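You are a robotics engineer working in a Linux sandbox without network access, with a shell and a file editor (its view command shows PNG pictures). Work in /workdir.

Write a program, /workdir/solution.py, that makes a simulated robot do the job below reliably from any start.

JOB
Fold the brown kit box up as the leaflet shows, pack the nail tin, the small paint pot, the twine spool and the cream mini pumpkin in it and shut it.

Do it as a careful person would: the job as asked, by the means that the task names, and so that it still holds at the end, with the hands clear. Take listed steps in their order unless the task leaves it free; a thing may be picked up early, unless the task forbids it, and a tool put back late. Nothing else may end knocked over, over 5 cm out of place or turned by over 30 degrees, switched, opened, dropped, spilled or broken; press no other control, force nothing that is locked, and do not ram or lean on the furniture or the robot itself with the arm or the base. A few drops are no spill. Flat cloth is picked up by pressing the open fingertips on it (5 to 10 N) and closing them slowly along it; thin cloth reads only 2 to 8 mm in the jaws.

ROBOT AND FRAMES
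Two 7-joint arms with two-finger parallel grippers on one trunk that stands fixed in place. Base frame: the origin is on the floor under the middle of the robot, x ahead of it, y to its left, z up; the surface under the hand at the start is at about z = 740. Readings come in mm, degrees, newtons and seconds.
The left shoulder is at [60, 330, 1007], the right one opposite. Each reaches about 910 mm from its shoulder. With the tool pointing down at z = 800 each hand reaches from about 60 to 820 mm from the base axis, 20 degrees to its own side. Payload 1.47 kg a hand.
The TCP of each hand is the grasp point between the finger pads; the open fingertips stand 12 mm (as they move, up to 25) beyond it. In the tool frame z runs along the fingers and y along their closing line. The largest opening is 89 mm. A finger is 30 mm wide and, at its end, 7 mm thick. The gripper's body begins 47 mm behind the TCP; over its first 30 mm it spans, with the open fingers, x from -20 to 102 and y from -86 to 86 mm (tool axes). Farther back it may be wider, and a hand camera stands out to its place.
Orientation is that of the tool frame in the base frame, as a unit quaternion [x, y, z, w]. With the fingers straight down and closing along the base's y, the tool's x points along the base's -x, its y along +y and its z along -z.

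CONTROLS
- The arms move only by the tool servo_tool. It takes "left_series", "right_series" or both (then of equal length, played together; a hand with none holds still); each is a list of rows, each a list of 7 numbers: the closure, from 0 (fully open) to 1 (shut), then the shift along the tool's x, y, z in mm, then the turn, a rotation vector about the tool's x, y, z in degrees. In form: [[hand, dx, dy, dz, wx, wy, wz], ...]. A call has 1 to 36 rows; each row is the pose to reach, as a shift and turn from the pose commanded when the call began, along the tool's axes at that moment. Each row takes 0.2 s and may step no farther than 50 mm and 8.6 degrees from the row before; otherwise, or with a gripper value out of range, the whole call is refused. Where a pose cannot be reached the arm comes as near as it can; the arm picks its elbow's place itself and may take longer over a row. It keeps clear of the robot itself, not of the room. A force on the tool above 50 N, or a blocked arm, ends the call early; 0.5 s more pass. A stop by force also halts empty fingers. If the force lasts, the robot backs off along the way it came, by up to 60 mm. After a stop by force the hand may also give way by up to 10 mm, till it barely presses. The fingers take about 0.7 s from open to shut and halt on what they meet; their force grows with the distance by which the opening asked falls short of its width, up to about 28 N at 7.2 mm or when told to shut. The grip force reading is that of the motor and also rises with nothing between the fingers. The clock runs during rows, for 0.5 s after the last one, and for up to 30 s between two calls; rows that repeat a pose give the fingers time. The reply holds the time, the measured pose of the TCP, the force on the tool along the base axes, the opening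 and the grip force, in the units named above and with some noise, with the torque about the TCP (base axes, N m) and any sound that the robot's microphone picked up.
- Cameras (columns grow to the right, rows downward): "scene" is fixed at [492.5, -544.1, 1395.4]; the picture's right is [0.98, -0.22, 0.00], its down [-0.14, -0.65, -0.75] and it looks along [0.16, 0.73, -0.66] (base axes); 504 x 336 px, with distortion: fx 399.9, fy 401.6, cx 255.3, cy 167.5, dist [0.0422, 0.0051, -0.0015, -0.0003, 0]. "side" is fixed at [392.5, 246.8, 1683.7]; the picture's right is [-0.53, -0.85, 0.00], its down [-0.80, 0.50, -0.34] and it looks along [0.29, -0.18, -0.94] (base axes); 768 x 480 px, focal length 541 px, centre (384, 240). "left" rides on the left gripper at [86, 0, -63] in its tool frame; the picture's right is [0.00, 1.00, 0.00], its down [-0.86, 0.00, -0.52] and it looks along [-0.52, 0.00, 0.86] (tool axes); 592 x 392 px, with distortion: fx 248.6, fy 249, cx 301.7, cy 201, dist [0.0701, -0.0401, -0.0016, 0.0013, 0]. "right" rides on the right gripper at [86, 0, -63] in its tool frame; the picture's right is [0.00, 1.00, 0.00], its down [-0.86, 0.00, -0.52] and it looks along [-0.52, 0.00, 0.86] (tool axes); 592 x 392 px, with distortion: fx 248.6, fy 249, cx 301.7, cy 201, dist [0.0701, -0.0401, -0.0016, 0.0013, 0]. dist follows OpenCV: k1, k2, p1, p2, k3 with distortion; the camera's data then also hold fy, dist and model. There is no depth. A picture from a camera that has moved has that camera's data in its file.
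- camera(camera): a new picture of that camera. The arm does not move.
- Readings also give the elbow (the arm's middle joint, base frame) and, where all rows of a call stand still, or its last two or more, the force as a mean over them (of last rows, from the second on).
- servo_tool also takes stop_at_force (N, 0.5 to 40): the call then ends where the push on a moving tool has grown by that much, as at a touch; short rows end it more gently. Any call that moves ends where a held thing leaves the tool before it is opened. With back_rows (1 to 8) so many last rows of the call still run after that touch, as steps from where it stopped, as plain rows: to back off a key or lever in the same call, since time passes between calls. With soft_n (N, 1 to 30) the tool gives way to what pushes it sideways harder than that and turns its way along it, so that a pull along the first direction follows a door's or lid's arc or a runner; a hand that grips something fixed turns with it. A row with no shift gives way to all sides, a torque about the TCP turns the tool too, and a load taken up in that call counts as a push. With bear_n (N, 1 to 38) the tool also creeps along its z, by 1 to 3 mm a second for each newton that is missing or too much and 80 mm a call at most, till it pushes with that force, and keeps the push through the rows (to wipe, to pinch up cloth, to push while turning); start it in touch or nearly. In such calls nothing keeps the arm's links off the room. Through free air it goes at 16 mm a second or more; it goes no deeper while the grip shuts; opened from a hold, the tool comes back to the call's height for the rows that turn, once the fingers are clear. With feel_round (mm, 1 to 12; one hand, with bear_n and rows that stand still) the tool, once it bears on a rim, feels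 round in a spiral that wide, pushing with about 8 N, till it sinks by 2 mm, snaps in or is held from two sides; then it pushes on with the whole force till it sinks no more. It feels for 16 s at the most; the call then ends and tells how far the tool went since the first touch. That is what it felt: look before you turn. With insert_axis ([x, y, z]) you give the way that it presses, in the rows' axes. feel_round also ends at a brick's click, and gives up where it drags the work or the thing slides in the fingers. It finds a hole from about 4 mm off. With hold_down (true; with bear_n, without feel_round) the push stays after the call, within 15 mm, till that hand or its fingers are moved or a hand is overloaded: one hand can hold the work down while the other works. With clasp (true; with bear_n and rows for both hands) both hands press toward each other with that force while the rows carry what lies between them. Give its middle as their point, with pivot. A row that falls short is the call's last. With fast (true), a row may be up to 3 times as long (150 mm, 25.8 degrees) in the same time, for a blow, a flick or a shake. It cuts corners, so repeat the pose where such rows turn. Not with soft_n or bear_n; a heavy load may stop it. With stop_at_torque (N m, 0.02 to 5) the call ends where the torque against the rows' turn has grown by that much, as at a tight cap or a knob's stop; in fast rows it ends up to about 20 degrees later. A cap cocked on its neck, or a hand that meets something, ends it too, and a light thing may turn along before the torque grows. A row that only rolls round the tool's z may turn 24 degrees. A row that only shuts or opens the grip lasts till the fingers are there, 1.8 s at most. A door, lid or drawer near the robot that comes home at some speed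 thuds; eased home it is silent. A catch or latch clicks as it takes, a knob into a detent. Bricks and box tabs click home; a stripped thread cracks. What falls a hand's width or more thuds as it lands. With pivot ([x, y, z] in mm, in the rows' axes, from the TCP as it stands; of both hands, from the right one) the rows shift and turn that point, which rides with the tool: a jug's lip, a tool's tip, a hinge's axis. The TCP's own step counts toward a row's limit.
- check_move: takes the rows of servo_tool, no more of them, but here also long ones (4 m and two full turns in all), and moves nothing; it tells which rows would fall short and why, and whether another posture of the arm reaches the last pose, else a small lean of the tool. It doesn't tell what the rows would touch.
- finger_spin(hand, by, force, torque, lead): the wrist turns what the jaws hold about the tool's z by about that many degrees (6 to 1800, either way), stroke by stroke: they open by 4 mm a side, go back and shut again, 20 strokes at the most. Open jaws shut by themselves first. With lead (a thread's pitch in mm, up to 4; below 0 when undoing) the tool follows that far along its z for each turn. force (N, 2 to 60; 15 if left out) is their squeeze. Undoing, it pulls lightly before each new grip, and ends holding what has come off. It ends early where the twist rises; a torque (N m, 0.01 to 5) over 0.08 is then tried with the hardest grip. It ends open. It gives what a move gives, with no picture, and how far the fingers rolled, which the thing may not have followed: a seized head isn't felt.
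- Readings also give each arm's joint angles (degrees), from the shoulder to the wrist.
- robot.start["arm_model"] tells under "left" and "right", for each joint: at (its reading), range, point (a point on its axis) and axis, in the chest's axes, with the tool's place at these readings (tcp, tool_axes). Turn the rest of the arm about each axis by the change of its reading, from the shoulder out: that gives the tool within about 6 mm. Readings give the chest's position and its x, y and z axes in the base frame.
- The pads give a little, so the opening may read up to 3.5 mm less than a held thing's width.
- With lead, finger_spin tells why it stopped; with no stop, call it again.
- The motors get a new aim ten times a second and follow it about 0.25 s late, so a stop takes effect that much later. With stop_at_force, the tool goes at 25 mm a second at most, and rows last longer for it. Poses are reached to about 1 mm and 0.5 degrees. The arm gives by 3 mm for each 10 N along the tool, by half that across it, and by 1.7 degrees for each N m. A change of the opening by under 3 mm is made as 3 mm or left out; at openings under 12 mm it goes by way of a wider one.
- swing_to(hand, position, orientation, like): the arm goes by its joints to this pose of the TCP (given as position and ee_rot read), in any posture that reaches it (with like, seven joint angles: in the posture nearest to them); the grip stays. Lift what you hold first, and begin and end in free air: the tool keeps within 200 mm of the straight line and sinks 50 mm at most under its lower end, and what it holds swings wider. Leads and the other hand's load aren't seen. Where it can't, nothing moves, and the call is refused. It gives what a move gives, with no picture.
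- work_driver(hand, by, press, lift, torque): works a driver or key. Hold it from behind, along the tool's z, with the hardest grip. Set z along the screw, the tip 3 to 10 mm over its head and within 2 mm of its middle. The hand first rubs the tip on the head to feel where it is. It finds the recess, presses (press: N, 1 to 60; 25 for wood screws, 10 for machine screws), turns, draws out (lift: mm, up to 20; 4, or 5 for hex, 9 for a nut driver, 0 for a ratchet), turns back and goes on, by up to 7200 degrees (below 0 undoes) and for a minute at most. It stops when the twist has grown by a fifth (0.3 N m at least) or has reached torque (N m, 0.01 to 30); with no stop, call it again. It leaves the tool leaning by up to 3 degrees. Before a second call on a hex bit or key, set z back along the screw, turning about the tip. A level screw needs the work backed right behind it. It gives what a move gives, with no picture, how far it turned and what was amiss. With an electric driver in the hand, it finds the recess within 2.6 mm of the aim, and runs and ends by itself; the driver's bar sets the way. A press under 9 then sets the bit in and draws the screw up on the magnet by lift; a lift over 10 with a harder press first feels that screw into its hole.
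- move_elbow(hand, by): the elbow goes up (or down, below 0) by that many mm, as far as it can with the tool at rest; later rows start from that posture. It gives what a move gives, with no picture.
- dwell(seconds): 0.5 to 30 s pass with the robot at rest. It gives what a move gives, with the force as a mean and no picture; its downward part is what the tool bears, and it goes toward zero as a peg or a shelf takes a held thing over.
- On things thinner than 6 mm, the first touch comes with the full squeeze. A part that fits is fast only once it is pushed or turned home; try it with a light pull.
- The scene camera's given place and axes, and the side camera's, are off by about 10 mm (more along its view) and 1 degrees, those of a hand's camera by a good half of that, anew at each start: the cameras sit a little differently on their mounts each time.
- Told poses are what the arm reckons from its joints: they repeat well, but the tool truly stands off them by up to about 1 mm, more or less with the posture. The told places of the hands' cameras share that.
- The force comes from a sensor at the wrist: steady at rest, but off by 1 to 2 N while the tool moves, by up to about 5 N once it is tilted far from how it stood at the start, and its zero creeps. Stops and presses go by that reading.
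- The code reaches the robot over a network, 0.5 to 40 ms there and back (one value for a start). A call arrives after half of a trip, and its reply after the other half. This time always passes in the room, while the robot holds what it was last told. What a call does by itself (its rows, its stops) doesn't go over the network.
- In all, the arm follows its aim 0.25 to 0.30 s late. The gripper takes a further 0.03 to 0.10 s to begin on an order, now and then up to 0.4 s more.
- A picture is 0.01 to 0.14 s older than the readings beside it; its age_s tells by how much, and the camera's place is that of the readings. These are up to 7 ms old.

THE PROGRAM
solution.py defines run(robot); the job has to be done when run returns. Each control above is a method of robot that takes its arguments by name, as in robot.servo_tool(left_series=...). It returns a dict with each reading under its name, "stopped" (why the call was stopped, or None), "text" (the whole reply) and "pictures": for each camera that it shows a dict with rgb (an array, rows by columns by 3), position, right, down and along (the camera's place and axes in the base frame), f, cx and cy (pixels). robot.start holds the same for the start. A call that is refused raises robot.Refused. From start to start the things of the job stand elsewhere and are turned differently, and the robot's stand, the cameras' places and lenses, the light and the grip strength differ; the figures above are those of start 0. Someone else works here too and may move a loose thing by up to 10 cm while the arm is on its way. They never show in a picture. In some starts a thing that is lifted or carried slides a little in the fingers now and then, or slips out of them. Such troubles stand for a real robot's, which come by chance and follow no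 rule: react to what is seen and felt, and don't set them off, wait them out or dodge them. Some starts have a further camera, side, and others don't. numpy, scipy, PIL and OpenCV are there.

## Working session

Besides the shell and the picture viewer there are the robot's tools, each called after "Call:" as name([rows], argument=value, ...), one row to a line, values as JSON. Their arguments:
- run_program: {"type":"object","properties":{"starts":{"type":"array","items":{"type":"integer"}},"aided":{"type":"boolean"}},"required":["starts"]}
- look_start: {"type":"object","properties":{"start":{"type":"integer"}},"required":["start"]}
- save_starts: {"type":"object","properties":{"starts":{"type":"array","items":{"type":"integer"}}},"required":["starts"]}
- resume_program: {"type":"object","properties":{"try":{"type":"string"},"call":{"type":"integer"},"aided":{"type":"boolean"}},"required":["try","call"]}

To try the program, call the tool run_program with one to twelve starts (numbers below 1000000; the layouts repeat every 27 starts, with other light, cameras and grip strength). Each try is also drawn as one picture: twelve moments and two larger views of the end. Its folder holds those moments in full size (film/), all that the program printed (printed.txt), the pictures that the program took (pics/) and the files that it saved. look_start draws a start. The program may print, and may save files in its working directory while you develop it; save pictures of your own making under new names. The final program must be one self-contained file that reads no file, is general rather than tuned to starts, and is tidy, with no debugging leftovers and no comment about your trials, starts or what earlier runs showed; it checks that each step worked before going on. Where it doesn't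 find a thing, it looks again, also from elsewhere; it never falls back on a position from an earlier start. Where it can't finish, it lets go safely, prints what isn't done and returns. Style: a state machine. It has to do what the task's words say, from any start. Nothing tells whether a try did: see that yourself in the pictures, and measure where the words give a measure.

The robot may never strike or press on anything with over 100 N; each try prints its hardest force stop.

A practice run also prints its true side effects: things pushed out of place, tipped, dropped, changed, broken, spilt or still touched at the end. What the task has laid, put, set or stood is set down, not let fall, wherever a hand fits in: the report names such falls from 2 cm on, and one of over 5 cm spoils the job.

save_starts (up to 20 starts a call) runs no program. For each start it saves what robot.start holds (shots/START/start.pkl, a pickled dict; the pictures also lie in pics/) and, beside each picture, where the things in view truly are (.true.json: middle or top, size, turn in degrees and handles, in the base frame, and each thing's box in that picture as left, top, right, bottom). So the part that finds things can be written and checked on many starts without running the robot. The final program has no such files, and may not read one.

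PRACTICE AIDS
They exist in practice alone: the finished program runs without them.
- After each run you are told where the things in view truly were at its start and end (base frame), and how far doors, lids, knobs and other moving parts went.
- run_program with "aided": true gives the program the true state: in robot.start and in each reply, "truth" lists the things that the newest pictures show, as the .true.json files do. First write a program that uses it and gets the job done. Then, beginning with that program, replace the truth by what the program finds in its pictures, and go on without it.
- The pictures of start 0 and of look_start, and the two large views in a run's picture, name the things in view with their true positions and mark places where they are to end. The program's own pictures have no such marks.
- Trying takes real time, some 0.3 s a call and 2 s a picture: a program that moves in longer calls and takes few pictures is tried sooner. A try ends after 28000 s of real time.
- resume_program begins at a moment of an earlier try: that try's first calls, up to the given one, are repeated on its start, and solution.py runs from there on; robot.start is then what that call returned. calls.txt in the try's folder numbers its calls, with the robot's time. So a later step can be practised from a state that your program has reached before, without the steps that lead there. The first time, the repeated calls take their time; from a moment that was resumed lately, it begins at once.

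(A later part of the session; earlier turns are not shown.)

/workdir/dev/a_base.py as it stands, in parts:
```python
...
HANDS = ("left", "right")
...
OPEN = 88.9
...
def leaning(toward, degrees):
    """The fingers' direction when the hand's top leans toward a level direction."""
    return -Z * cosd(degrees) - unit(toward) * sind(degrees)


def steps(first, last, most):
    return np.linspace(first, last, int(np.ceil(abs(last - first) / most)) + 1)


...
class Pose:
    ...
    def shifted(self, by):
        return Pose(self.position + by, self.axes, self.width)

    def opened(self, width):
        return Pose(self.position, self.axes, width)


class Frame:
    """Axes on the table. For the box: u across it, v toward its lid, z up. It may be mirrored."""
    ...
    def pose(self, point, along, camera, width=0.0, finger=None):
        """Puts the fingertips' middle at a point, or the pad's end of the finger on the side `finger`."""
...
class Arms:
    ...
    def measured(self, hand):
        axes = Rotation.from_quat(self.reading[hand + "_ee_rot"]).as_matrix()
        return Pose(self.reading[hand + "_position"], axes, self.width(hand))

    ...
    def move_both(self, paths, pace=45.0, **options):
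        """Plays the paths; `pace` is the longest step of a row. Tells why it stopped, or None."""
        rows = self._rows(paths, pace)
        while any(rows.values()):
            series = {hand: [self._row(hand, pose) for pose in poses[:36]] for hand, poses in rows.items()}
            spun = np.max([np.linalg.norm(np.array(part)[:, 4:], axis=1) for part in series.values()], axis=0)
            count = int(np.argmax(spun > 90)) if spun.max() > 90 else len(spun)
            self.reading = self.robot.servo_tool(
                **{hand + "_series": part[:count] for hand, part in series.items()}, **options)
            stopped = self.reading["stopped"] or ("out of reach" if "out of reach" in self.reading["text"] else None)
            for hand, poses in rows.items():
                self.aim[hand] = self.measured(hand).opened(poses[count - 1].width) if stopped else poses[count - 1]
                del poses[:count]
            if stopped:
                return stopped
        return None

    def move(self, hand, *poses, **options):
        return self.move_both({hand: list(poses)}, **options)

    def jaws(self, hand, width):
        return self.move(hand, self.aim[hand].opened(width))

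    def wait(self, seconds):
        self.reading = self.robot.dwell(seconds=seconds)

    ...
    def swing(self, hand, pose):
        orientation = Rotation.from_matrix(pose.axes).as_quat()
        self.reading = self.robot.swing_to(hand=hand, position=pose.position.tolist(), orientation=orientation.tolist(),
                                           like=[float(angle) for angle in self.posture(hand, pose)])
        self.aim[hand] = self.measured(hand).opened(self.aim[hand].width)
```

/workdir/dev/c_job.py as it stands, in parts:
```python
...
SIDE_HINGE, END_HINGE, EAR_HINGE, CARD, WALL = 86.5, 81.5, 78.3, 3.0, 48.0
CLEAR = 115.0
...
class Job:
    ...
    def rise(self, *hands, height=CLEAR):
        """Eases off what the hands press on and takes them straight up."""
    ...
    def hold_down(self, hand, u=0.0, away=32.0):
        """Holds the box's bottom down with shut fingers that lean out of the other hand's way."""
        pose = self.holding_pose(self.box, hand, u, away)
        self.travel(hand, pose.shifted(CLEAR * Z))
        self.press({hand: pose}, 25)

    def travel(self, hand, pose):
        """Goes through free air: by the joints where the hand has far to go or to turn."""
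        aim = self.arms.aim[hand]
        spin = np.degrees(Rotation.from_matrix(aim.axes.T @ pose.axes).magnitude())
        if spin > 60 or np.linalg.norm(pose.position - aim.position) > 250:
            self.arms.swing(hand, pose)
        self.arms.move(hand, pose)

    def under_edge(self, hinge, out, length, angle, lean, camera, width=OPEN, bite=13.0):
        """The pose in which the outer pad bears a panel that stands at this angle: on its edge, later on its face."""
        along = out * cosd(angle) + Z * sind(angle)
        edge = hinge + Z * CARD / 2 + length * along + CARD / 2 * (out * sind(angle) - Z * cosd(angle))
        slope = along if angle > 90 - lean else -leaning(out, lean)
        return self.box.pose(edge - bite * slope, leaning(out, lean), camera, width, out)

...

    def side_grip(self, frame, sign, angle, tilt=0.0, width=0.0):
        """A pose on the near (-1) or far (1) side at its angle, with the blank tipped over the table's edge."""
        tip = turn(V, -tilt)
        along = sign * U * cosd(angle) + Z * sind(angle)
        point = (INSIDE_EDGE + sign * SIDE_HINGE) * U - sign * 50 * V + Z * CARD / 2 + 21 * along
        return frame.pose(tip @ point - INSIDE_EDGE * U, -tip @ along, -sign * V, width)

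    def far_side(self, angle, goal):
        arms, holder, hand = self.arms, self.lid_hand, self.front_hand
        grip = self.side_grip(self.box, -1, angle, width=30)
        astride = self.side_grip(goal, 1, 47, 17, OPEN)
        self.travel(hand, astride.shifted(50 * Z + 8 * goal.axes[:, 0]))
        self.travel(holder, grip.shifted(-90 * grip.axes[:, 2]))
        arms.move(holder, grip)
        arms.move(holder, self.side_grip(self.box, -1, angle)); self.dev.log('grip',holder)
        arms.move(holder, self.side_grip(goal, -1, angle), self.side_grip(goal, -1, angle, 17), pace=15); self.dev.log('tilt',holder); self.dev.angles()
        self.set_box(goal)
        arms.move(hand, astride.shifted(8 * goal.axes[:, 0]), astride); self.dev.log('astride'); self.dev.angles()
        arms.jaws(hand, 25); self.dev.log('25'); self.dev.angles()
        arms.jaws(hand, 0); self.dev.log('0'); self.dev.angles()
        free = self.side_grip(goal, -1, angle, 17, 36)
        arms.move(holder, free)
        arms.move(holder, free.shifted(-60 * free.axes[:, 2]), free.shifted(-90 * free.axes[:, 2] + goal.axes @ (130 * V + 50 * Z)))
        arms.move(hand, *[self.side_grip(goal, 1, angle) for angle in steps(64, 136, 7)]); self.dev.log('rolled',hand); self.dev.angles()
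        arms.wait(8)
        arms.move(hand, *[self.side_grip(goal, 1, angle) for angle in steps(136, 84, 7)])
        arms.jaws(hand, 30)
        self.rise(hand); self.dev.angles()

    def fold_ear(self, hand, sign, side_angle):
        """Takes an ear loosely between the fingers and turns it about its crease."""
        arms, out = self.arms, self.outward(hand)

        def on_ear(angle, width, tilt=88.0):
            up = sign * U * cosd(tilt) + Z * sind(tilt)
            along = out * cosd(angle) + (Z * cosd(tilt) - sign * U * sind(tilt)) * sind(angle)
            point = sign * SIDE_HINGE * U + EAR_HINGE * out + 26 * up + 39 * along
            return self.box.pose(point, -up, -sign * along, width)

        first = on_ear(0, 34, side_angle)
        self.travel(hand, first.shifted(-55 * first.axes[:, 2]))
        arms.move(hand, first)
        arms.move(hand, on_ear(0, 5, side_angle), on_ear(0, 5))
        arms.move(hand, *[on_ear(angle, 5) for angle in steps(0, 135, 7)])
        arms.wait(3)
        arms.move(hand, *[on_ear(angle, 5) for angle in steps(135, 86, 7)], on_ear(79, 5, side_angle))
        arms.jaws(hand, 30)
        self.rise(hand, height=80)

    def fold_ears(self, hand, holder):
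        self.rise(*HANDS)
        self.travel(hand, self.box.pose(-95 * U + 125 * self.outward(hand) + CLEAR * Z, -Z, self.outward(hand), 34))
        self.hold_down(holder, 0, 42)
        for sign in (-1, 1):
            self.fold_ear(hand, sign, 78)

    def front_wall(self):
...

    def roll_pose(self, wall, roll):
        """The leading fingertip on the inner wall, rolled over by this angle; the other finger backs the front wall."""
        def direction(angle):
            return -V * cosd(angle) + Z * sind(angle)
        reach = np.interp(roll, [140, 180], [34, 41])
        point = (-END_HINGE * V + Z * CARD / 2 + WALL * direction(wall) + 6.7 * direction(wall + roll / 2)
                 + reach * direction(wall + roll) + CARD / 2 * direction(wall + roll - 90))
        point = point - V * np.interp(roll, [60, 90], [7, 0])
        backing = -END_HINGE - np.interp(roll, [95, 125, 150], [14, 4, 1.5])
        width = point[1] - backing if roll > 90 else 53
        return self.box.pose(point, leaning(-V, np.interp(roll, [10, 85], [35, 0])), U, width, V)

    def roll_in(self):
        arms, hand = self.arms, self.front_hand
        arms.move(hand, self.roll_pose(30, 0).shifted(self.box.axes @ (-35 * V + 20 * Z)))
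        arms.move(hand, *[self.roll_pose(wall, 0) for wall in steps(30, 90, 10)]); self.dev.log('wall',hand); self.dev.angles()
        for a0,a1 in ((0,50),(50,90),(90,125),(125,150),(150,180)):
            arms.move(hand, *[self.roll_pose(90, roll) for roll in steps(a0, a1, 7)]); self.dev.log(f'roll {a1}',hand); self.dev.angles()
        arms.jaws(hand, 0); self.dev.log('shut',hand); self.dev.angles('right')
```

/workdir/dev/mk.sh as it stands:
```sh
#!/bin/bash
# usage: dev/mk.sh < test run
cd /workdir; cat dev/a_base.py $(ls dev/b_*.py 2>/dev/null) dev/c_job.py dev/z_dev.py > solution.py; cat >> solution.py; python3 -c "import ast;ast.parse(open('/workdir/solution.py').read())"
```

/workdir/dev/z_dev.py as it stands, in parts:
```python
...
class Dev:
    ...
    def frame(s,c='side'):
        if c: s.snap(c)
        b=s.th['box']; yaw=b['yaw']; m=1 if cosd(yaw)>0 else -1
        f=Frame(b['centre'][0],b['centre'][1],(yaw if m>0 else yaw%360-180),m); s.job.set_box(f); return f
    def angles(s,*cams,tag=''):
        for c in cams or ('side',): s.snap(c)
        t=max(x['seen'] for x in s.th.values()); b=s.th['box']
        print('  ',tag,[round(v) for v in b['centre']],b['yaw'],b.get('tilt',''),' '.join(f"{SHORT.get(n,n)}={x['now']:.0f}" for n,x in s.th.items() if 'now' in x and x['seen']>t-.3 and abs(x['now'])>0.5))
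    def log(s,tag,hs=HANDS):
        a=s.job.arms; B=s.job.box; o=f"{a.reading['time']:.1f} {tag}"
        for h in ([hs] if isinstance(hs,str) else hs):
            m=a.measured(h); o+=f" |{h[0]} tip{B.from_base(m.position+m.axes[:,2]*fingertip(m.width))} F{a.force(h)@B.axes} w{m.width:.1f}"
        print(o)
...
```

Call:
resume_program(try="021_start15", call=78, aided=true)

```text
start 15: the program ran to its end; ended at 221 s after 67 calls; force stops 0; side effects: kit box is still touched; kit box front is still touched; kit box roll is still touched; kit box inner is still touched; picture: runs/022_start15/film.png
truly, at the start (base frame, mm): brown kit box middle [544.0, 51.0, 741.0], turned 169.0 degrees; nail tin middle [733.0, 9.0, 753.0], turned -32.0 degrees; brown kit box inside top [544.0, 50.0, 743.0], turned 169.0 degrees; small paint pot middle [772.0, 210.0, 757.0], turned -19.0 degrees; twine spool middle [787.0, 92.0, 757.0], turned 103.0 degrees; cream mini pumpkin middle [818.0, -106.0, 758.0], turned 15.0 degrees; brown kit box right front ear middle [455.0, 177.0, 741.0], turned to -0.0 degrees (shut 90.0, open 0.0); brown kit box right lid wing middle [407.0, -136.0, 741.0], turned to 0.0 degrees (shut 90.0, open 0.0); brown kit box inner wall middle [574.0, 209.0, 741.0], turned to 0.0 degrees (shut 90.0, open 0.0); brown kit box lid middle [506.0, -151.0, 741.0], turned to 0.0 degrees (shut 90.0, open 0.0); brown kit box wall top middle [569.0, 182.0, 741.0], turned to -0.0 degrees (shut 90.0, open 0.0); brown kit box front wall middle [564.0, 155.0, 741.0], turned to -0.0 degrees (shut 90.0, open 0.0); brown kit box right back ear middle [416.0, -32.0, 741.0], turned to 0.0 degrees (shut 90.0, open 0.0); brown kit box back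 wall middle [525.0, -53.0, 741.0], turned to -0.0 degrees (shut 90.0, open 0.0); brown kit box lid flap middle [488.0, -246.0, 741.0], turned to 0.0 degrees (shut 90.0, open 0.0); brown kit box right side middle [435.0, 72.0, 741.0], turned to 0.0 degrees (shut 90.0, open 0.0)
truly, at the end (base frame, mm): brown kit box middle [444.0, 65.0, 741.0], turned -180.0 degrees; nail tin middle [733.0, 9.0, 753.0], turned -32.0 degrees; brown kit box inside top [444.0, 63.0, 743.0], turned -180.0 degrees; small paint pot middle [772.0, 210.0, 757.0], turned -19.0 degrees; twine spool middle [787.0, 92.0, 757.0], turned 103.0 degrees; cream mini pumpkin middle [818.0, -106.0, 758.0], turned 15.0 degrees; brown kit box wall top middle [444.0, 143.0, 793.0], turned to -3.8 degrees (shut 90.0, open 0.0); brown kit box inner wall middle [444.0, 146.0, 820.0], turned to -7.6 degrees (shut 90.0, open 0.0); brown kit box front wall middle [444.0, 145.0, 766.0], turned to 93.8 degrees (shut 90.0, open 0.0); brown kit box back wall middle [444.0, -41.0, 742.0], turned to 0.0 degrees (shut 90.0, open 0.0); brown kit box left front ear middle [510.0, 137.0, 773.0], turned to 102.8 degrees (shut 90.0, open 0.0); brown kit box left back ear middle [512.0, -19.0, 772.0], turned to 76.6 degrees (shut 90.0, open 0.0); brown kit box right back ear middle [375.0, -21.0, 772.0], turned to 73.7 degrees (shut 90.0, open 0.0); brown kit box right front ear middle [377.0, 137.0, 773.0], turned to 102.2 degrees (shut 90.0, open 0.0); brown kit box right side middle [350.0, 65.0, 765.0], turned to 72.4 degrees (shut 90.0, open 0.0); brown kit box left side middle [537.0, 65.0, 765.0], turned to 73.2 degrees (shut 90.0, open 0.0)
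truly, parts that move: brown kit box right front ear turns from 90 (shut) to 0 (open) degrees: -0 at the start, -0.2 to 135.9 on the way, 102.2 at the end; brown kit box right lid wing turns from 90 (shut) to 0 (open) degrees: 0 at the start, 0 to 0 on the way, 0 at the end; brown kit box inner wall turns from 90 (shut) to 0 (open) degrees: 0 at the start, -7.6 to 7.3 on the way, -7.6 at the end; brown kit box lid turns from 90 (shut) to 0 (open) degrees: 0 at the start, 0 to 0 on the way, -0 at the end; brown kit box wall top turns from 90 (shut) to 0 (open) degrees: -0 at the start, -3.8 to 8.3 on the way, -3.8 at the end; brown kit box front wall turns from 90 (shut) to 0 (open) degrees: -0 at the start, -0 to 93.8 on the way, 93.8 at the end; brown kit box right back ear turns from 90 (shut) to 0 (open) degrees: 0 at the start, 0 to 130.3 on the way, 73.7 at the end; brown kit box back wall turns from 90 (shut) to 0 (open) degrees: -0 at the start, -0.6 to 0.3 on the way, 0 at the end
163.0 !! stopped in row 9 (right hand): the held thing left the tool; the commanded pose is now the measured one stopped in row 9 (right hand): the held thing left the tool; the commanded pose is now the measured one |r tip[-50.5  82.4  28.5] F[-0.1  0.1 -0.2] w5.1
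    [443, 66, 741] 180.0 0 feL=76 beL=77 sL=77 beR=74 sR=76 feR=77
196.6 below |l tip[ -63.8 -159.4    4.6] F[-0.9 -2.  -0.3] w40.3
198.8 up |l tip[ -33.1 -129.4   87.1] F[-1.3 -1.5 -0.3] w40.3
    [444, 65, 741] -180.0 0 feL=76 beL=77 sL=77 front=41 beR=74 top=8 sR=76 inner=7 feR=77
200.4 up |l tip[-14.4 -97.1 109.6] F[ 0.7 -1.5 -0.6] w40.3
    [444, 65, 741] -180.0 0 feL=81 beL=77 sL=74 front=64 beR=74 top=8 sR=74 inner=7 feR=81
202.0 up |l tip[-14.7 -64.3 115.3] F[ 0.3 -1.5  0. ] w40.3
    [444, 65, 741] -180.0 0 feL=88 beL=77 sL=74 front=84 beR=74 top=8 sR=73 inner=7 feR=87
    [444, 65, 741] -180.0 0 feL=76 beL=77 sL=74 front=44 beR=74 top=1 sR=73 inner=1 feR=77
210.2 wall |l tip[   5.4 -110.9   88.8] F[-0.5 -0.4  0.3] w53.1
    [444, 65, 741] -180.0 0 feL=76 beL=77 sL=74 front=54 beR=74 top=1 sR=73 inner=1 feR=77
212.6 roll 50 |l tip[  5.4 -85.1  84.7] F[ 0.1 -1.3  0.5] w53.1
    [444, 65, 741] -180.0 0 feL=82 beL=77 sL=73 front=67 beR=74 top=3 sR=72 inner=2 feR=81
214.5 roll 90 |l tip[  5.3 -69.   70. ] F[-0.9 -0.6 -0.3] w53.1
    [444, 65, 741] -180.0 0 feL=86 beL=77 sL=73 front=78 beR=74 top=4 sR=72 inner=4 feR=85
216.3 roll 125 |l tip[  5.6 -66.   48.4] F[-0.8 -2.3  1.4] w38.7
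    [444, 65, 741] -180.0 0 feL=88 beL=77 sL=73 front=86 beR=74 top=2 sR=72 inner=1 feR=88
217.9 roll 150 |l tip[  5.5 -69.1  35.2] F[-0.8 -1.8  0.9] w27.5
    [444, 65, 741] -180.0 0 feL=89 beL=77 sL=73 front=88 beR=74 top=1 sR=72 inner=1 feR=89
219.7 roll 180 |l tip[  8.9 -75.8  32.4] F[-9.6 -4.3 20.8] w9.9
    [444, 65, 741] -180.0 0 feL=95 beL=77 sL=73 front=92 beR=74 top=-3 sR=72 inner=-2 feR=95
220.7 shut |l tip[  9.  -77.9  31.8] F[-8.7 -6.3 19.2] w4.5
    [444, 65, 741] -180.0 0 feL=103 beL=77 sL=73 front=94 beR=74 top=-4 sR=72 inner=-8 feR=102
```

```bash
cd /workdir && python3 - <<'EOF'
s=open('dev/a_base.py').read()
s=s.replace('''            for hand, poses in rows.items():
                self.aim[hand] = self.measured(hand).opened(poses[count - 1].width) if stopped else poses[count - 1]
                del poses[:count]
            if stopped:
                return stopped
        return None
''','''            for hand, poses in rows.items():
                self.aim[hand] = poses[count - 1]
                del poses[:count]
            if stopped:
                for hand in HANDS if self.reading["stopped"] else rows:
                    self.aim[hand] = self.measured(hand).opened(self.aim[hand].width)
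                return stopped
        return None
''')
open('dev/a_base.py','w').write(s)
s=open('dev/c_job.py').read()
s=s.replace("on_ear(0, 5, side_angle), on_ear(0, 5))","on_ear(0, 0, side_angle))").replace("on_ear(angle, 5)","on_ear(angle, 0)").replace("on_ear(79, 5, side_angle)","on_ear(79, 0, side_angle)")
open('dev/c_job.py','w').write(s)
EOF
dev/mk.sh <<'EOF'
def run(robot):
    j=Job(robot); d=Dev(j); d.frame(); a=j.arms
    FH,LH=j.front_hand,j.lid_hand
    a.move(LH,a.aim[LH].shifted([3,0,30])); a.swing(LH,a.measured(LH).shifted(90*Z))
    j.fold_ears(LH,FH); d.angles()
    j.rise(*HANDS)
    j.travel(FH,j.box.pose([-70,-180,CLEAR],leaning(-V,40),U,40))
    j.hold_down(LH,0,42); d.frame()
    j.front_wall(); j.roll_in()
EOF
```

```text
(no output)
```

Call:
resume_program(try="021_start15", call=78, aided=true)

```text
start 15: the program ran to its end; ended at 222 s after 67 calls; force stops 0; side effects: kit box is still touched; kit box front is still touched; kit box inner is still touched; picture: runs/023_start15/film.png
truly, at the start (base frame, mm): brown kit box middle [544.0, 51.0, 741.0], turned 169.0 degrees; nail tin middle [733.0, 9.0, 753.0], turned -32.0 degrees; brown kit box inside top [544.0, 50.0, 743.0], turned 169.0 degrees; small paint pot middle [772.0, 210.0, 757.0], turned -19.0 degrees; twine spool middle [787.0, 92.0, 757.0], turned 103.0 degrees; cream mini pumpkin middle [818.0, -106.0, 758.0], turned 15.0 degrees; brown kit box right front ear middle [455.0, 177.0, 741.0], turned to -0.0 degrees (shut 90.0, open 0.0); brown kit box right lid wing middle [407.0, -136.0, 741.0], turned to 0.0 degrees (shut 90.0, open 0.0); brown kit box inner wall middle [574.0, 209.0, 741.0], turned to 0.0 degrees (shut 90.0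, open 0.0); brown kit box lid middle [506.0, -151.0, 741.0], turned to 0.0 degrees (shut 90.0, open 0.0); brown kit box wall top middle [569.0, 182.0, 741.0], turned to -0.0 degrees (shut 90.0, open 0.0); brown kit box front wall middle [564.0, 155.0, 741.0], turned to -0.0 degrees (shut 90.0, open 0.0); brown kit box right back ear middle [416.0, -32.0, 741.0], turned to 0.0 degrees (shut 90.0, open 0.0); brown kit box back wall middle [525.0, -53.0, 741.0], turned to -0.0 degrees (shut 90.0, open 0.0); brown kit box lid flap middle [488.0, -246.0, 741.0], turned to 0.0 degrees (shut 90.0, open 0.0); brown kit box right side middle [435.0, 72.0, 741.0], turned to 0.0 degrees (shut 90.0, open 0.0)
truly, at the end (base frame, mm): brown kit box middle [443.0, 68.0, 741.0], turned -179.0 degrees; nail tin middle [733.0, 9.0, 753.0], turned -32.0 degrees; brown kit box inside top [443.0, 66.0, 743.0], turned -179.0 degrees; small paint pot middle [772.0, 210.0, 757.0], turned -19.0 degrees; twine spool middle [787.0, 92.0, 757.0], turned 103.0 degrees; cream mini pumpkin middle [818.0, -106.0, 758.0], turned 15.0 degrees; brown kit box wall top middle [443.0, 144.0, 790.0], turned to 71.1 degrees (shut 90.0, open 0.0); brown kit box front wall middle [443.0, 148.0, 766.0], turned to 92.2 degrees (shut 90.0, open 0.0); brown kit box inner wall middle [443.0, 117.0, 793.0], turned to 12.1 degrees (shut 90.0, open 0.0); brown kit box back wall middle [444.0, -38.0, 741.0], turned to 0.0 degrees (shut 90.0, open 0.0); brown kit box left front ear middle [509.0, 129.0, 768.0], turned to 126.3 degrees (shut 90.0, open 0.0); brown kit box right back ear middle [381.0, -18.0, 769.0], turned to 76.4 degrees (shut 90.0, open 0.0); brown kit box left back ear middle [508.0, -16.0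, 769.0], turned to 76.9 degrees (shut 90.0, open 0.0); brown kit box right front ear middle [377.0, 128.0, 768.0], turned to 126.5 degrees (shut 90.0, open 0.0); brown kit box right side middle [354.0, 67.0, 765.0], turned to 82.5 degrees (shut 90.0, open 0.0); brown kit box left side middle [533.0, 68.0, 765.0], turned to 82.5 degrees (shut 90.0, open 0.0)
truly, parts that move: brown kit box right front ear turns from 90 (shut) to 0 (open) degrees: -0 at the start, -0 to 132.2 on the way, 126.5 at the end; brown kit box right lid wing turns from 90 (shut) to 0 (open) degrees: 0 at the start, 0 to 0 on the way, 0 at the end; brown kit box inner wall turns from 90 (shut) to 0 (open) degrees: 0 at the start, 0 to 14 on the way, 12.1 at the end; brown kit box lid turns from 90 (shut) to 0 (open) degrees: 0 at the start, 0 to 0 on the way, -0 at the end; brown kit box wall top turns from 90 (shut) to 0 (open) degrees: -0 at the start, -0 to 71.1 on the way, 71.1 at the end; brown kit box front wall turns from 90 (shut) to 0 (open) degrees: -0 at the start, -0 to 96.4 on the way, 92.2 at the end; brown kit box right back ear turns from 90 (shut) to 0 (open) degrees: 0 at the start, -0.4 to 134.6 on the way, 76.4 at the end; brown kit box back wall turns from 90 (shut) to 0 (open) degrees: -0 at the start, -0 to -0 on the way, 0 at the end
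    [443, 66, 741] -179.0 0 feL=76 beL=77 sL=78 beR=76 sR=77 feR=77
196.0 below |l tip[ -69.8 -158.    -6.1] F[-0.3  0.2  0. ] w40.0
198.2 up |l tip[ -38.6 -129.4   74.3] F[-1.3 -1.7 -1.1] w40.0
    [443, 68, 741] -179.0 0 feL=76 beL=77 sL=78 front=38 beR=76 top=9 sR=77 inner=7 feR=77
199.8 up |l tip[-20.1 -96.7  96. ] F[-0.7 -1.4 -1.1] w40.0
    [443, 68, 741] -179.0 0 feL=81 beL=77 sL=75 front=64 beR=76 top=8 sR=75 inner=6 feR=81
201.4 up |l tip[-20.2 -64.5 101.9] F[ 0.  -1.7 -0.1] w40.0
    [443, 68, 741] -179.0 0 feL=88 beL=77 sL=74 front=87 beR=76 top=7 sR=74 inner=6 feR=88
    [443, 68, 741] -179.0 0 beL=77 sL=74 front=46 beR=76 top=1 sR=74 inner=1 feR=77
211.0 wall |l tip[   0.2 -110.4   75.2] F[-0.1 -1.2  0.5] w52.5
    [443, 68, 741] -179.0 0 feL=88 beL=77 sL=73 front=87 beR=76 top=4 sR=73 inner=3 feR=88
213.4 roll 50 |l tip[  1.1 -84.5  73.8] F[-0.1 -2.2  3.7] w53.1
    [443, 68, 741] -179.0 0 feL=111 beL=77 sL=73 front=96 beR=76 top=17 sR=72 inner=13 feR=110
215.4 roll 90 |l tip[  1.5 -66.   60.3] F[-0.3  0.3  6.6] w54.4
    [443, 68, 741] -179.0 0 feL=117 beL=77 sL=74 front=96 beR=76 top=46 sR=74 inner=14 feR=117
217.2 roll 125 |l tip[  2.4 -64.5  40.3] F[ 0.4 -2.9  8.1] w42.9
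    [443, 68, 741] -179.0 0 feL=116 beL=77 sL=79 front=94 beR=76 top=59 sR=79 inner=11 feR=116
219.3 roll 150 |l tip[  2.8 -69.6  30.8] F[-3.6 -7.9 18.8] w32.3
    [443, 68, 741] -179.0 0 feL=123 beL=77 sL=75 front=96 beR=76 top=57 sR=78 inner=9 feR=132
221.1 roll 180 |l tip[  4.1 -72.5  22.2] F[-3.1  0.  22.9] w33.9
    [443, 68, 741] -179.0 0 feL=127 beL=77 sL=82 front=93 beR=76 top=69 sR=82 inner=12 feR=127
221.9 shut |l tip[  4.1 -73.1  21.1] F[-2.7 -0.8 21.8] w33.9
    [443, 68, 741] -179.0 0 feL=126 beL=77 sL=82 front=92 beR=76 top=71 sR=82 inner=12 feR=126
```

```bash
cd /workdir && python3 - <<'EOF'
s=open('dev/c_job.py').read()
s=s.replace("    def side_grip(",'''    def crease_side(self, sign, first, last):
        arms, hand = self.arms, self.front_hand

        def bearing(angle):
            return self.under_edge(sign * SIDE_HINGE * U - 45 * V, sign * U, 48.5, angle, 28, -V, bite=13)

        self.travel(hand, bearing(first).shifted(45 * Z))
        for a0,a1 in ((first,140),(140,155),(155,last)):
            arms.move(hand, *[bearing(angle) for angle in steps(a0, a1, 9)]); self.dev.log('side',hand); self.dev.angles()
        arms.wait(6)
        arms.move(hand, *[bearing(angle) for angle in steps(last, 75, 12)])
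        self.rise(hand, height=90); self.dev.angles()

    def side_grip(''',1)
s=s.replace('''        arms.move(hand, *[self.side_grip(goal, 1, angle) for angle in steps(64, 136, 7)]); self.dev.log('rolled',hand); self.dev.angles()
        arms.wait(8)
        arms.move(hand, *[self.side_grip(goal, 1, angle) for angle in steps(136, 84, 7)])
''','''        arms.move(hand, *[self.side_grip(goal, 1, angle) for angle in (*steps(64, 127, 7), *steps(120, 71, 7))])
''')
s=s.replace('''        arms.move(hand, astride.shifted(8 * goal.axes[:, 0]), astride); self.dev.log('astride'); self.dev.angles()
        arms.jaws(hand, 25); self.dev.log('25'); self.dev.angles()
        arms.jaws(hand, 0); self.dev.log('0'); self.dev.angles()
''','''        arms.move(hand, astride.shifted(8 * goal.axes[:, 0]), astride)
        arms.move(hand, self.side_grip(goal, 1, 47, 17)); self.dev.log('0',hand)
''').replace("; self.dev.log('grip',holder)","").replace("; self.dev.log('tilt',holder); self.dev.angles()","")
open('dev/c_job.py','w').write(s)
EOF
dev/mk.sh <<'EOF'
def run(robot):
    j=Job(robot); d=Dev(j); d.frame(); a=j.arms
    FH,LH=j.front_hand,j.lid_hand
    j.far_side(d.th['right side']['now'],Frame(397+46,65,0,-1)); d.frame(None)
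    j.hold_down(LH,10,36)
    j.crease_side(1,50,168)
    j.crease_side(-1,55,168)
EOF
```

```text
(no output)
```

Call:
resume_program(try="017_start15", call=25, aided=true)

```text
start 15: the program ran to its end; ended at 110 s after 42 calls; force stops 0; side effects: kit box is still touched; picture: runs/024_start15/film.png
truly, at the start (base frame, mm): brown kit box middle [544.0, 51.0, 741.0], turned 169.0 degrees; nail tin middle [733.0, 9.0, 753.0], turned -32.0 degrees; brown kit box inside top [544.0, 50.0, 743.0], turned 169.0 degrees; small paint pot middle [772.0, 210.0, 757.0], turned -19.0 degrees; twine spool middle [787.0, 92.0, 757.0], turned 103.0 degrees; cream mini pumpkin middle [818.0, -106.0, 758.0], turned 15.0 degrees; brown kit box right front ear middle [455.0, 177.0, 741.0], turned to -0.0 degrees (shut 90.0, open 0.0); brown kit box right lid wing middle [407.0, -136.0, 741.0], turned to 0.0 degrees (shut 90.0, open 0.0); brown kit box inner wall middle [574.0, 209.0, 741.0], turned to 0.0 degrees (shut 90.0, open 0.0); brown kit box lid middle [506.0, -151.0, 741.0], turned to 0.0 degrees (shut 90.0, open 0.0); brown kit box wall top middle [569.0, 182.0, 741.0], turned to -0.0 degrees (shut 90.0, open 0.0); brown kit box front wall middle [564.0, 155.0, 741.0], turned to -0.0 degrees (shut 90.0, open 0.0); brown kit box right back ear middle [416.0, -32.0, 741.0], turned to 0.0 degrees (shut 90.0, open 0.0); brown kit box back wall middle [525.0, -53.0, 741.0], turned to -0.0 degrees (shut 90.0, open 0.0); brown kit box lid flap middle [488.0, -246.0, 741.0], turned to 0.0 degrees (shut 90.0, open 0.0); brown kit box right side middle [435.0, 72.0, 741.0], turned to 0.0 degrees (shut 90.0, open 0.0)
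truly, at the end (base frame, mm): brown kit box middle [445.0, 67.0, 741.0], turned 179.0 degrees; nail tin middle [733.0, 9.0, 753.0], turned -32.0 degrees; brown kit box inside top [445.0, 65.0, 743.0], turned 179.0 degrees; small paint pot middle [772.0, 210.0, 757.0], turned -19.0 degrees; twine spool middle [787.0, 92.0, 757.0], turned 103.0 degrees; cream mini pumpkin middle [818.0, -106.0, 758.0], turned 15.0 degrees; brown kit box back wall middle [443.0, -39.0, 742.0], turned to 0.1 degrees (shut 90.0, open 0.0); brown kit box right side middle [358.0, 68.0, 766.0], turned to 90.0 degrees (shut 90.0, open 0.0); brown kit box left side middle [533.0, 66.0, 766.0], turned to 86.2 degrees (shut 90.0, open 0.0); brown kit box left back ear middle [537.0, -39.0, 765.0], turned to -12.2 degrees (shut 90.0, open 0.0); brown kit box right front ear middle [347.0, 173.0, 766.0], turned to -25.3 degrees (shut 90.0, open 0.0); brown kit box right back ear middle [345.0, -34.0, 765.0], turned to -25.3 degrees (shut 90.0, open 0.0); brown kit box front wall middle [446.0, 173.0, 742.0], turned to 0.1 degrees (shut 90.0, open 0.0); brown kit box wall top middle [446.0, 200.0, 742.0], turned to 0.1 degrees (shut 90.0, open 0.0); brown kit box lid middle [442.0, -139.0, 742.0], turned to -0.1 degrees (shut 90.0, open 0.0); brown kit box inner wall middle [446.0, 227.0, 742.0], turned to -0.0 degrees (shut 90.0, open 0.0)
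truly, parts that move: brown kit box right front ear turns from 90 (shut) to 0 (open) degrees: -0 at the start, -52 to -0 on the way, -25.3 at the end; brown kit box right lid wing turns from 90 (shut) to 0 (open) degrees: 0 at the start, 0 to 0 on the way, 0 at the end; brown kit box inner wall turns from 90 (shut) to 0 (open) degrees: 0 at the start, 0 to 0 on the way, -0 at the end; brown kit box lid turns from 90 (shut) to 0 (open) degrees: 0 at the start, -0.1 to 0.1 on the way, -0.1 at the end; brown kit box wall top turns from 90 (shut) to 0 (open) degrees: -0 at the start, -0 to 0.1 on the way, 0.1 at the end; brown kit box front wall turns from 90 (shut) to 0 (open) degrees: -0 at the start, -0 to 0.3 on the way, 0.1 at the end; brown kit box right back ear turns from 90 (shut) to 0 (open) degrees: 0 at the start, -52 to 0 on the way, -25.3 at the end; brown kit box back wall turns from 90 (shut) to 0 (open) degrees: -0 at the start, -0.1 to 0.1 on the way, 0.1 at the end
57.2 0 |l tip[ 89.4 -50.4  60.2] F[-0.3  0.8  2.2] w3.2
    [441, 67, 741] 180.0 0 sL=60
80.0 side |l tip[ 23.6 -45.7  48.8] F[ 4.8 -0.2  1.3] w88.9
    [442, 68, 741] 180.0 0 sR=76 sL=134
81.2 side |l tip[ 22.2 -45.9  44.8] F[ 7.6 -1.7  7.1] w88.9
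    [442, 68, 741] -180.0 0 sR=76 sL=139 beL=-7 feL=-7
82.3 side |l tip[ 22.2 -45.8  39.3] F[ 9.7 -1.3 10.1] w88.9
    [442, 68, 741] -180.0 0 sR=76 sL=143 beL=-18 feL=-18
    [441, 68, 741] -180.0 0 sR=76 sL=86 beL=-12 feL=-12
97.9 side |l tip[-22.1 -44.8  47.2] F[-3.3 -0.4  4. ] w88.9
    [441, 68, 741] -180.0 0 sR=135 feR=-1 beR=-1 sL=86 beL=-12 feL=-12
99.1 side |l tip[-20.2 -45.1  39.6] F[-10.6   0.    8.5] w88.9
    [443, 68, 741] 180.0 0 sR=142 feR=-13 beR=-13 sL=86 beL=-12 feL=-12
100.3 side |l tip[-19.  -44.6  33.7] F[-13.5  -2.9  13.4] w88.9
    [444, 67, 741] 179.0 0 sR=147 feR=-27 beR=-27 sL=86 beL=-12 feL=-12
    [445, 67, 741] 179.0 0 sR=90 feR=-25 beR=-25 sL=86 beL=-12
```

```bash
cd /workdir && python3 - <<'EOF'
s=open('dev/c_job.py').read()
s=s.replace("    def roll_pose(",'''    def hold_sides(self):
        """Presses both back ears down with the open fingertips, which stands both sides upright."""
        arms, hand = self.arms, self.lid_hand

        def on_ears(height, width):
            return self.box.pose(87 * V + height * Z, -Z, V, width)

        self.rise(hand)
        self.travel(hand, on_ears(CLEAR, OPEN))
        arms.move(hand, on_ears(62, OPEN)); self.dev.log('above',hand)
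        arms.move(hand, on_ears(48, OPEN), pace=5); self.dev.log('touch',hand); self.dev.angles()
        arms.move(hand, on_ears(38, 64), pace=2); self.dev.log('in',hand); self.dev.angles()
        arms.move(hand, on_ears(30, 64).shifted([-2,0,0]), pace=3); self.dev.log('press',hand); self.dev.angles()
        self.pressed[hand]=np.array([-2,0,-10.])

    def roll_pose(''',1)
open('dev/c_job.py','w').write(s)
EOF
dev/mk.sh <<'EOF'
def run(robot):
    j=Job(robot); d=Dev(j); d.frame(); a=j.arms
    FH,LH=j.front_hand,j.lid_hand
    a.move(LH,a.aim[LH].shifted([3,0,15])); a.move(LH,a.aim[LH].shifted([0,0,100])); a.aim[LH]=a.measured(LH)
    j.hold_sides(); j.roll_in()
EOF
tail -24 runs/023_start15/calls.txt | tr '\n' ';'
```

```text
122 198.2 s camera;123 199.8 s servo_tool;124 199.8 s camera;125 201.4 s servo_tool;126 201.4 s camera;127 203.9 s dwell;128 205.5 s servo_tool;129 207.2 s servo_tool;130 207.2 s camera;131 209.0 s servo_tool;132 211.0 s servo_tool;133 211.0 s camera;134 213.4 s servo_tool;135 213.4 s camera;136 215.4 s servo_tool;137 215.4 s camera;138 217.2 s servo_tool;139 217.2 s camera;140 219.3 s servo_tool;141 219.3 s camera;142 221.1 s servo_tool;143 221.1 s camera;144 221.9 s servo_tool;145 221.9 s camera;
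```

Call:
resume_program(try="023_start15", call=129, aided=true)

```text
start 15: the program ran to its end; ended at 235 s after 28 calls; force stops 0; side effects: kit box front is still touched; kit box right back ear is still touched; kit box left back ear is still touched; kit box inner is still touched; picture: runs/025_start15/film.png
truly, at the start (base frame, mm): brown kit box middle [544.0, 51.0, 741.0], turned 169.0 degrees; nail tin middle [733.0, 9.0, 753.0], turned -32.0 degrees; brown kit box inside top [544.0, 50.0, 743.0], turned 169.0 degrees; small paint pot middle [772.0, 210.0, 757.0], turned -19.0 degrees; twine spool middle [787.0, 92.0, 757.0], turned 103.0 degrees; cream mini pumpkin middle [818.0, -106.0, 758.0], turned 15.0 degrees; brown kit box right front ear middle [455.0, 177.0, 741.0], turned to -0.0 degrees (shut 90.0, open 0.0); brown kit box right lid wing middle [407.0, -136.0, 741.0], turned to 0.0 degrees (shut 90.0, open 0.0); brown kit box inner wall middle [574.0, 209.0, 741.0], turned to 0.0 degrees (shut 90.0, open 0.0); brown kit box lid middle [506.0, -151.0, 741.0], turned to 0.0 degrees (shut 90.0, open 0.0); brown kit box wall top middle [569.0, 182.0, 741.0], turned to -0.0 degrees (shut 90.0, open 0.0); brown kit box front wall middle [564.0, 155.0, 741.0], turned to -0.0 degrees (shut 90.0, open 0.0); brown kit box right back ear middle [416.0, -32.0, 741.0], turned to 0.0 degrees (shut 90.0, open 0.0); brown kit box back wall middle [525.0, -53.0, 741.0], turned to -0.0 degrees (shut 90.0, open 0.0); brown kit box lid flap middle [488.0, -246.0, 741.0], turned to 0.0 degrees (shut 90.0, open 0.0); brown kit box right side middle [435.0, 72.0, 741.0], turned to 0.0 degrees (shut 90.0, open 0.0)
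truly, at the end (base frame, mm): brown kit box middle [442.0, 63.0, 741.0], turned -180.0 degrees; nail tin middle [733.0, 9.0, 753.0], turned -32.0 degrees; brown kit box inside top [442.0, 61.0, 743.0], turned -180.0 degrees; small paint pot middle [772.0, 210.0, 757.0], turned -19.0 degrees; twine spool middle [787.0, 92.0, 757.0], turned 103.0 degrees; cream mini pumpkin middle [818.0, -106.0, 758.0], turned 15.0 degrees; brown kit box wall top middle [442.0, 144.0, 790.0], turned to 81.9 degrees (shut 90.0, open 0.0); brown kit box front wall middle [442.0, 146.0, 766.0], turned to 86.1 degrees (shut 90.0, open 0.0); brown kit box inner wall middle [442.0, 117.0, 791.0], turned to 12.4 degrees (shut 90.0, open 0.0); brown kit box left front ear middle [498.0, 141.0, 765.0], turned to 89.6 degrees (shut 90.0, open 0.0); brown kit box back wall middle [443.0, -43.0, 742.0], turned to 0.0 degrees (shut 90.0, open 0.0); brown kit box right front ear middle [385.0, 140.0, 765.0], turned to 90.0 degrees (shut 90.0, open 0.0); brown kit box left back ear middle [502.0, -20.0, 765.0], turned to 79.7 degrees (shut 90.0, open 0.0); brown kit box right back ear middle [384.0, -21.0, 765.0], turned to 79.3 degrees (shut 90.0, open 0.0); brown kit box left side middle [528.0, 63.0, 766.0], turned to 92.0 degrees (shut 90.0, open 0.0); brown kit box right side middle [357.0, 62.0, 766.0], turned to 92.0 degrees (shut 90.0, open 0.0)
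truly, parts that move: brown kit box right front ear turns from 90 (shut) to 0 (open) degrees: -0 at the start, -0 to 90 on the way, 90 at the end; brown kit box right lid wing turns from 90 (shut) to 0 (open) degrees: 0 at the start, 0 to 0 on the way, 0 at the end; brown kit box inner wall turns from 90 (shut) to 0 (open) degrees: 0 at the start, 0 to 13.1 on the way, 12.4 at the end; brown kit box lid turns from 90 (shut) to 0 (open) degrees: 0 at the start, 0 to 0 on the way, -0 at the end; brown kit box wall top turns from 90 (shut) to 0 (open) degrees: -0 at the start, -0 to 81.9 on the way, 81.9 at the end; brown kit box front wall turns from 90 (shut) to 0 (open) degrees: -0 at the start, -0 to 90.5 on the way, 86.1 at the end; brown kit box right back ear turns from 90 (shut) to 0 (open) degrees: 0 at the start, -0.4 to 134.6 on the way, 79.3 at the end; brown kit box back wall turns from 90 (shut) to 0 (open) degrees: -0 at the start, -0 to 1.9 on the way, 0 at the end
215.9 above |r tip[ 0.5 87.3 61.8] F[-0.2  0.1  0.3] w88.9
217.1 touch |r tip[ 0.9 87.  49.9] F[-0.2  0.3  3.3] w88.9
    [442, 65, 741] -179.0 0 beL=77 beR=76 inner=1 sR=75 sL=77 top=1 feR=77 front=45
218.1 in |r tip[ 0.8 86.7 39. ] F[-0.   0.2  3. ] w62.7
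    [442, 65, 741] -179.0 0 beL=77 beR=77 inner=1 sR=88 sL=92 top=1 feR=85 front=42
219.3 press |r tip[ 0.7 86.  35.2] F[ 0.4 -0.1  8.5] w64.3
    [442, 65, 742] -179.0 0 beL=79 beR=78 inner=1 sR=92 sL=92 top=1 feR=88 front=42
223.1 wall |l tip[  -0.1 -111.5   75.2] F[-0.3 -1.2  0. ] w53.1
    [442, 65, 744] -179.0 2 back=2 beL=79 beR=78 inner=3 sR=92 sL=92 top=4 feR=90 front=84 feL=90
225.5 roll 50 |l tip[  0.2 -86.7  73.2] F[-1.5 -2.7  3.1] w53.8
    [442, 65, 741] -180.0 0 beL=79 beR=77 inner=13 sR=92 sL=92 top=22 feR=90 front=90 feL=90
227.5 roll 90 |l tip[  1.  -67.1  58.9] F[-0.2 -0.2  4.3] w54.7
    [442, 65, 741] -180.0 0 beL=79 beR=77 inner=13 sR=92 sL=92 top=55 feR=90 front=90 feL=90
229.9 roll 125 |l tip[  1.9 -65.2  39.4] F[-0.5 -2.5  8.2] w42.2
    [442, 65, 741] -180.0 0 beL=79 beR=77 inner=9 sR=92 sL=92 top=79 feR=90 front=88 feL=90
232.0 roll 150 |l tip[  3.  -68.8  27.6] F[-0.8 -2.9 10.9] w32.6
    [442, 62, 741] -180.0 0 beL=80 beR=79 inner=6 sR=92 sL=92 top=70 feR=90 front=90 feL=90
233.8 roll 180 |l tip[  3.2 -72.6  17.6] F[-1.4  3.3 14.3] w33.6
    [442, 63, 741] -180.0 0 beL=80 beR=79 inner=12 sR=92 sL=92 top=82 feR=90 front=86 feL=90
234.6 shut |l tip[  3.2 -72.6  17.6] F[-1.3  3.  14.4] w33.6
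    [442, 63, 741] -180.0 0 beL=80 beR=79 inner=12 sR=92 sL=92 top=82 feR=90 front=86 feL=90
```

```bash
cd /workdir && ls runs/025_start15/pics runs/025_start15/film | head -60; python3 - <<'EOF'
import cv2,glob,numpy as np
f=sorted(glob.glob('runs/025_start15/pics/*right.png'))[-1]
a=cv2.imread(f); cv2.imwrite('pics/a.png',cv2.resize(a,None,fx=2.5,fy=2.5,interpolation=cv2.INTER_CUBIC))
EOF
```

```text
runs/025_start15/film:
00_133s.png
01_140s.png
02_149s.png
03_158s.png
04_167s.png
05_179s.png
06_179s.png
07_188s.png
08_200s.png
09_210s.png
10_223s.png
11_235s.png

runs/025_start15/pics:
160_side.json
160_side.png
169_side.json
169_side.png
171_side.json
171_side.png
173_side.json
173_side.png
177_side.json
177_side.png
179_side.json
179_side.png
181_side.json
181_side.png
183_side.json
183_side.png
185_side.json
185_side.png
187_side.json
187_side.png
189_right.json
189_right.png
```

View /workdir/pics/a.png

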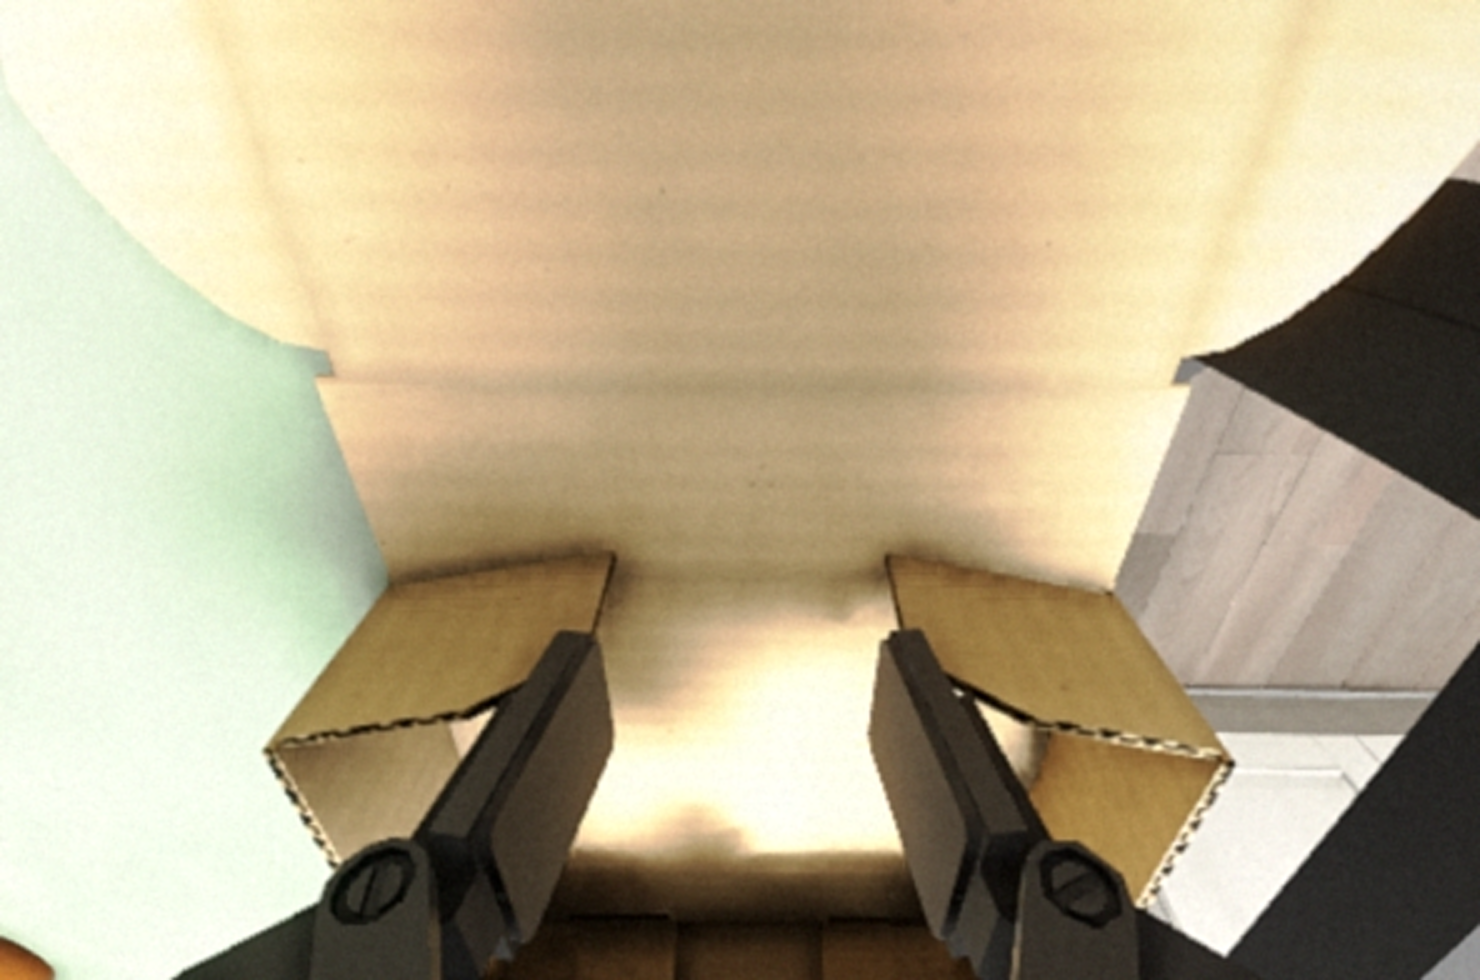

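```bash
cd /workdir && dev/mk.sh <<'EOF'
def run(robot):
    j=Job(robot); d=Dev(j); d.frame('left'); a=j.arms; d.log('x'); d.angles('scene')
EOF
tail -14 runs/025_start15/calls.txt | tr '\n' ';'
```

```text
144 223.1 s servo_tool;145 223.1 s camera;146 225.5 s servo_tool;147 225.5 s camera;148 227.5 s servo_tool;149 227.5 s camera;150 229.9 s servo_tool;151 229.9 s camera;152 232.0 s servo_tool;153 232.0 s camera;154 233.8 s servo_tool;155 233.8 s camera;156 234.6 s servo_tool;157 234.6 s camera;
```

Call:
resume_program(try="025_start15", call=150, aided=true)

```text
start 15: the program ran to its end; ended at 230 s after 2 calls; force stops 0; side effects: kit box front is still touched; kit box inner is still touched; kit box right back ear is still touched; kit box left back ear is still touched; picture: runs/026_start15/film.png
truly, at the start (base frame, mm): brown kit box middle [544.0, 51.0, 741.0], turned 169.0 degrees; nail tin middle [733.0, 9.0, 753.0], turned -32.0 degrees; brown kit box inside top [544.0, 50.0, 743.0], turned 169.0 degrees; small paint pot middle [772.0, 210.0, 757.0], turned -19.0 degrees; twine spool middle [787.0, 92.0, 757.0], turned 103.0 degrees; cream mini pumpkin middle [818.0, -106.0, 758.0], turned 15.0 degrees; brown kit box right front ear middle [455.0, 177.0, 741.0], turned to -0.0 degrees (shut 90.0, open 0.0); brown kit box right lid wing middle [407.0, -136.0, 741.0], turned to 0.0 degrees (shut 90.0, open 0.0); brown kit box inner wall middle [574.0, 209.0, 741.0], turned to 0.0 degrees (shut 90.0, open 0.0); brown kit box lid middle [506.0, -151.0, 741.0], turned to 0.0 degrees (shut 90.0, open 0.0); brown kit box wall top middle [569.0, 182.0, 741.0], turned to -0.0 degrees (shut 90.0, open 0.0); brown kit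 box front wall middle [564.0, 155.0, 741.0], turned to -0.0 degrees (shut 90.0, open 0.0); brown kit box right back ear middle [416.0, -32.0, 741.0], turned to 0.0 degrees (shut 90.0, open 0.0); brown kit box back wall middle [525.0, -53.0, 741.0], turned to -0.0 degrees (shut 90.0, open 0.0); brown kit box lid flap middle [488.0, -246.0, 741.0], turned to 0.0 degrees (shut 90.0, open 0.0); brown kit box right side middle [435.0, 72.0, 741.0], turned to 0.0 degrees (shut 90.0, open 0.0)
truly, at the end (base frame, mm): brown kit box middle [442.0, 65.0, 741.0], turned -180.0 degrees; nail tin middle [733.0, 9.0, 753.0], turned -32.0 degrees; brown kit box inside top [442.0, 63.0, 743.0], turned -180.0 degrees; small paint pot middle [772.0, 210.0, 757.0], turned -19.0 degrees; twine spool middle [787.0, 92.0, 757.0], turned 103.0 degrees; cream mini pumpkin middle [818.0, -106.0, 758.0], turned 15.0 degrees; brown kit box inner wall middle [442.0, 118.0, 793.0], turned to 9.3 degrees (shut 90.0, open 0.0); brown kit box wall top middle [442.0, 145.0, 790.0], turned to 78.8 degrees (shut 90.0, open 0.0); brown kit box front wall middle [442.0, 147.0, 766.0], turned to 87.7 degrees (shut 90.0, open 0.0); brown kit box back wall middle [443.0, -41.0, 741.0], turned to 0.0 degrees (shut 90.0, open 0.0); brown kit box left back ear middle [502.0, -18.0, 765.0], turned to 78.9 degrees (shut 90.0, open 0.0); brown kit box right back ear middle [384.0, -20.0, 765.0], turned to 77.3 degrees (shut 90.0, open 0.0); brown kit box left front ear middle [498.0, 144.0, 765.0], turned to 90.0 degrees (shut 90.0, open 0.0); brown kit box right front ear middle [385.0, 143.0, 765.0], turned to 90.0 degrees (shut 90.0, open 0.0); brown kit box left side middle [528.0, 66.0, 766.0], turned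 to 92.0 degrees (shut 90.0, open 0.0); brown kit box right side middle [357.0, 64.0, 766.0], turned to 92.0 degrees (shut 90.0, open 0.0)
truly, parts that move: brown kit box right front ear turns from 90 (shut) to 0 (open) degrees: -0 at the start, -0 to 90 on the way, 90 at the end; brown kit box right lid wing turns from 90 (shut) to 0 (open) degrees: 0 at the start, 0 to 0 on the way, 0 at the end; brown kit box inner wall turns from 90 (shut) to 0 (open) degrees: 0 at the start, 0 to 13.1 on the way, 9.3 at the end; brown kit box lid turns from 90 (shut) to 0 (open) degrees: 0 at the start, 0 to 0 on the way, -0 at the end; brown kit box wall top turns from 90 (shut) to 0 (open) degrees: -0 at the start, -0 to 78.8 on the way, 78.8 at the end; brown kit box front wall turns from 90 (shut) to 0 (open) degrees: -0 at the start, -0 to 90.5 on the way, 87.7 at the end; brown kit box right back ear turns from 90 (shut) to 0 (open) degrees: 0 at the start, 0 to 77.8 on the way, 77.3 at the end; brown kit box back wall turns from 90 (shut) to 0 (open) degrees: -0 at the start, -0 to 1.9 on the way, 0 at the end
229.9 x |l tip[  1.7 -68.4  39.5] F[-0.5 -2.5  8.2] w42.2 |r tip[ 2.4 83.5 34.2] F[0.2 0.1 7.1] w64.6
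    [442, 65, 741] -180.0 0 inner=9 top=79 front=88 beL=79 beR=77 feL=90 feR=90 sL=92 sR=92
```

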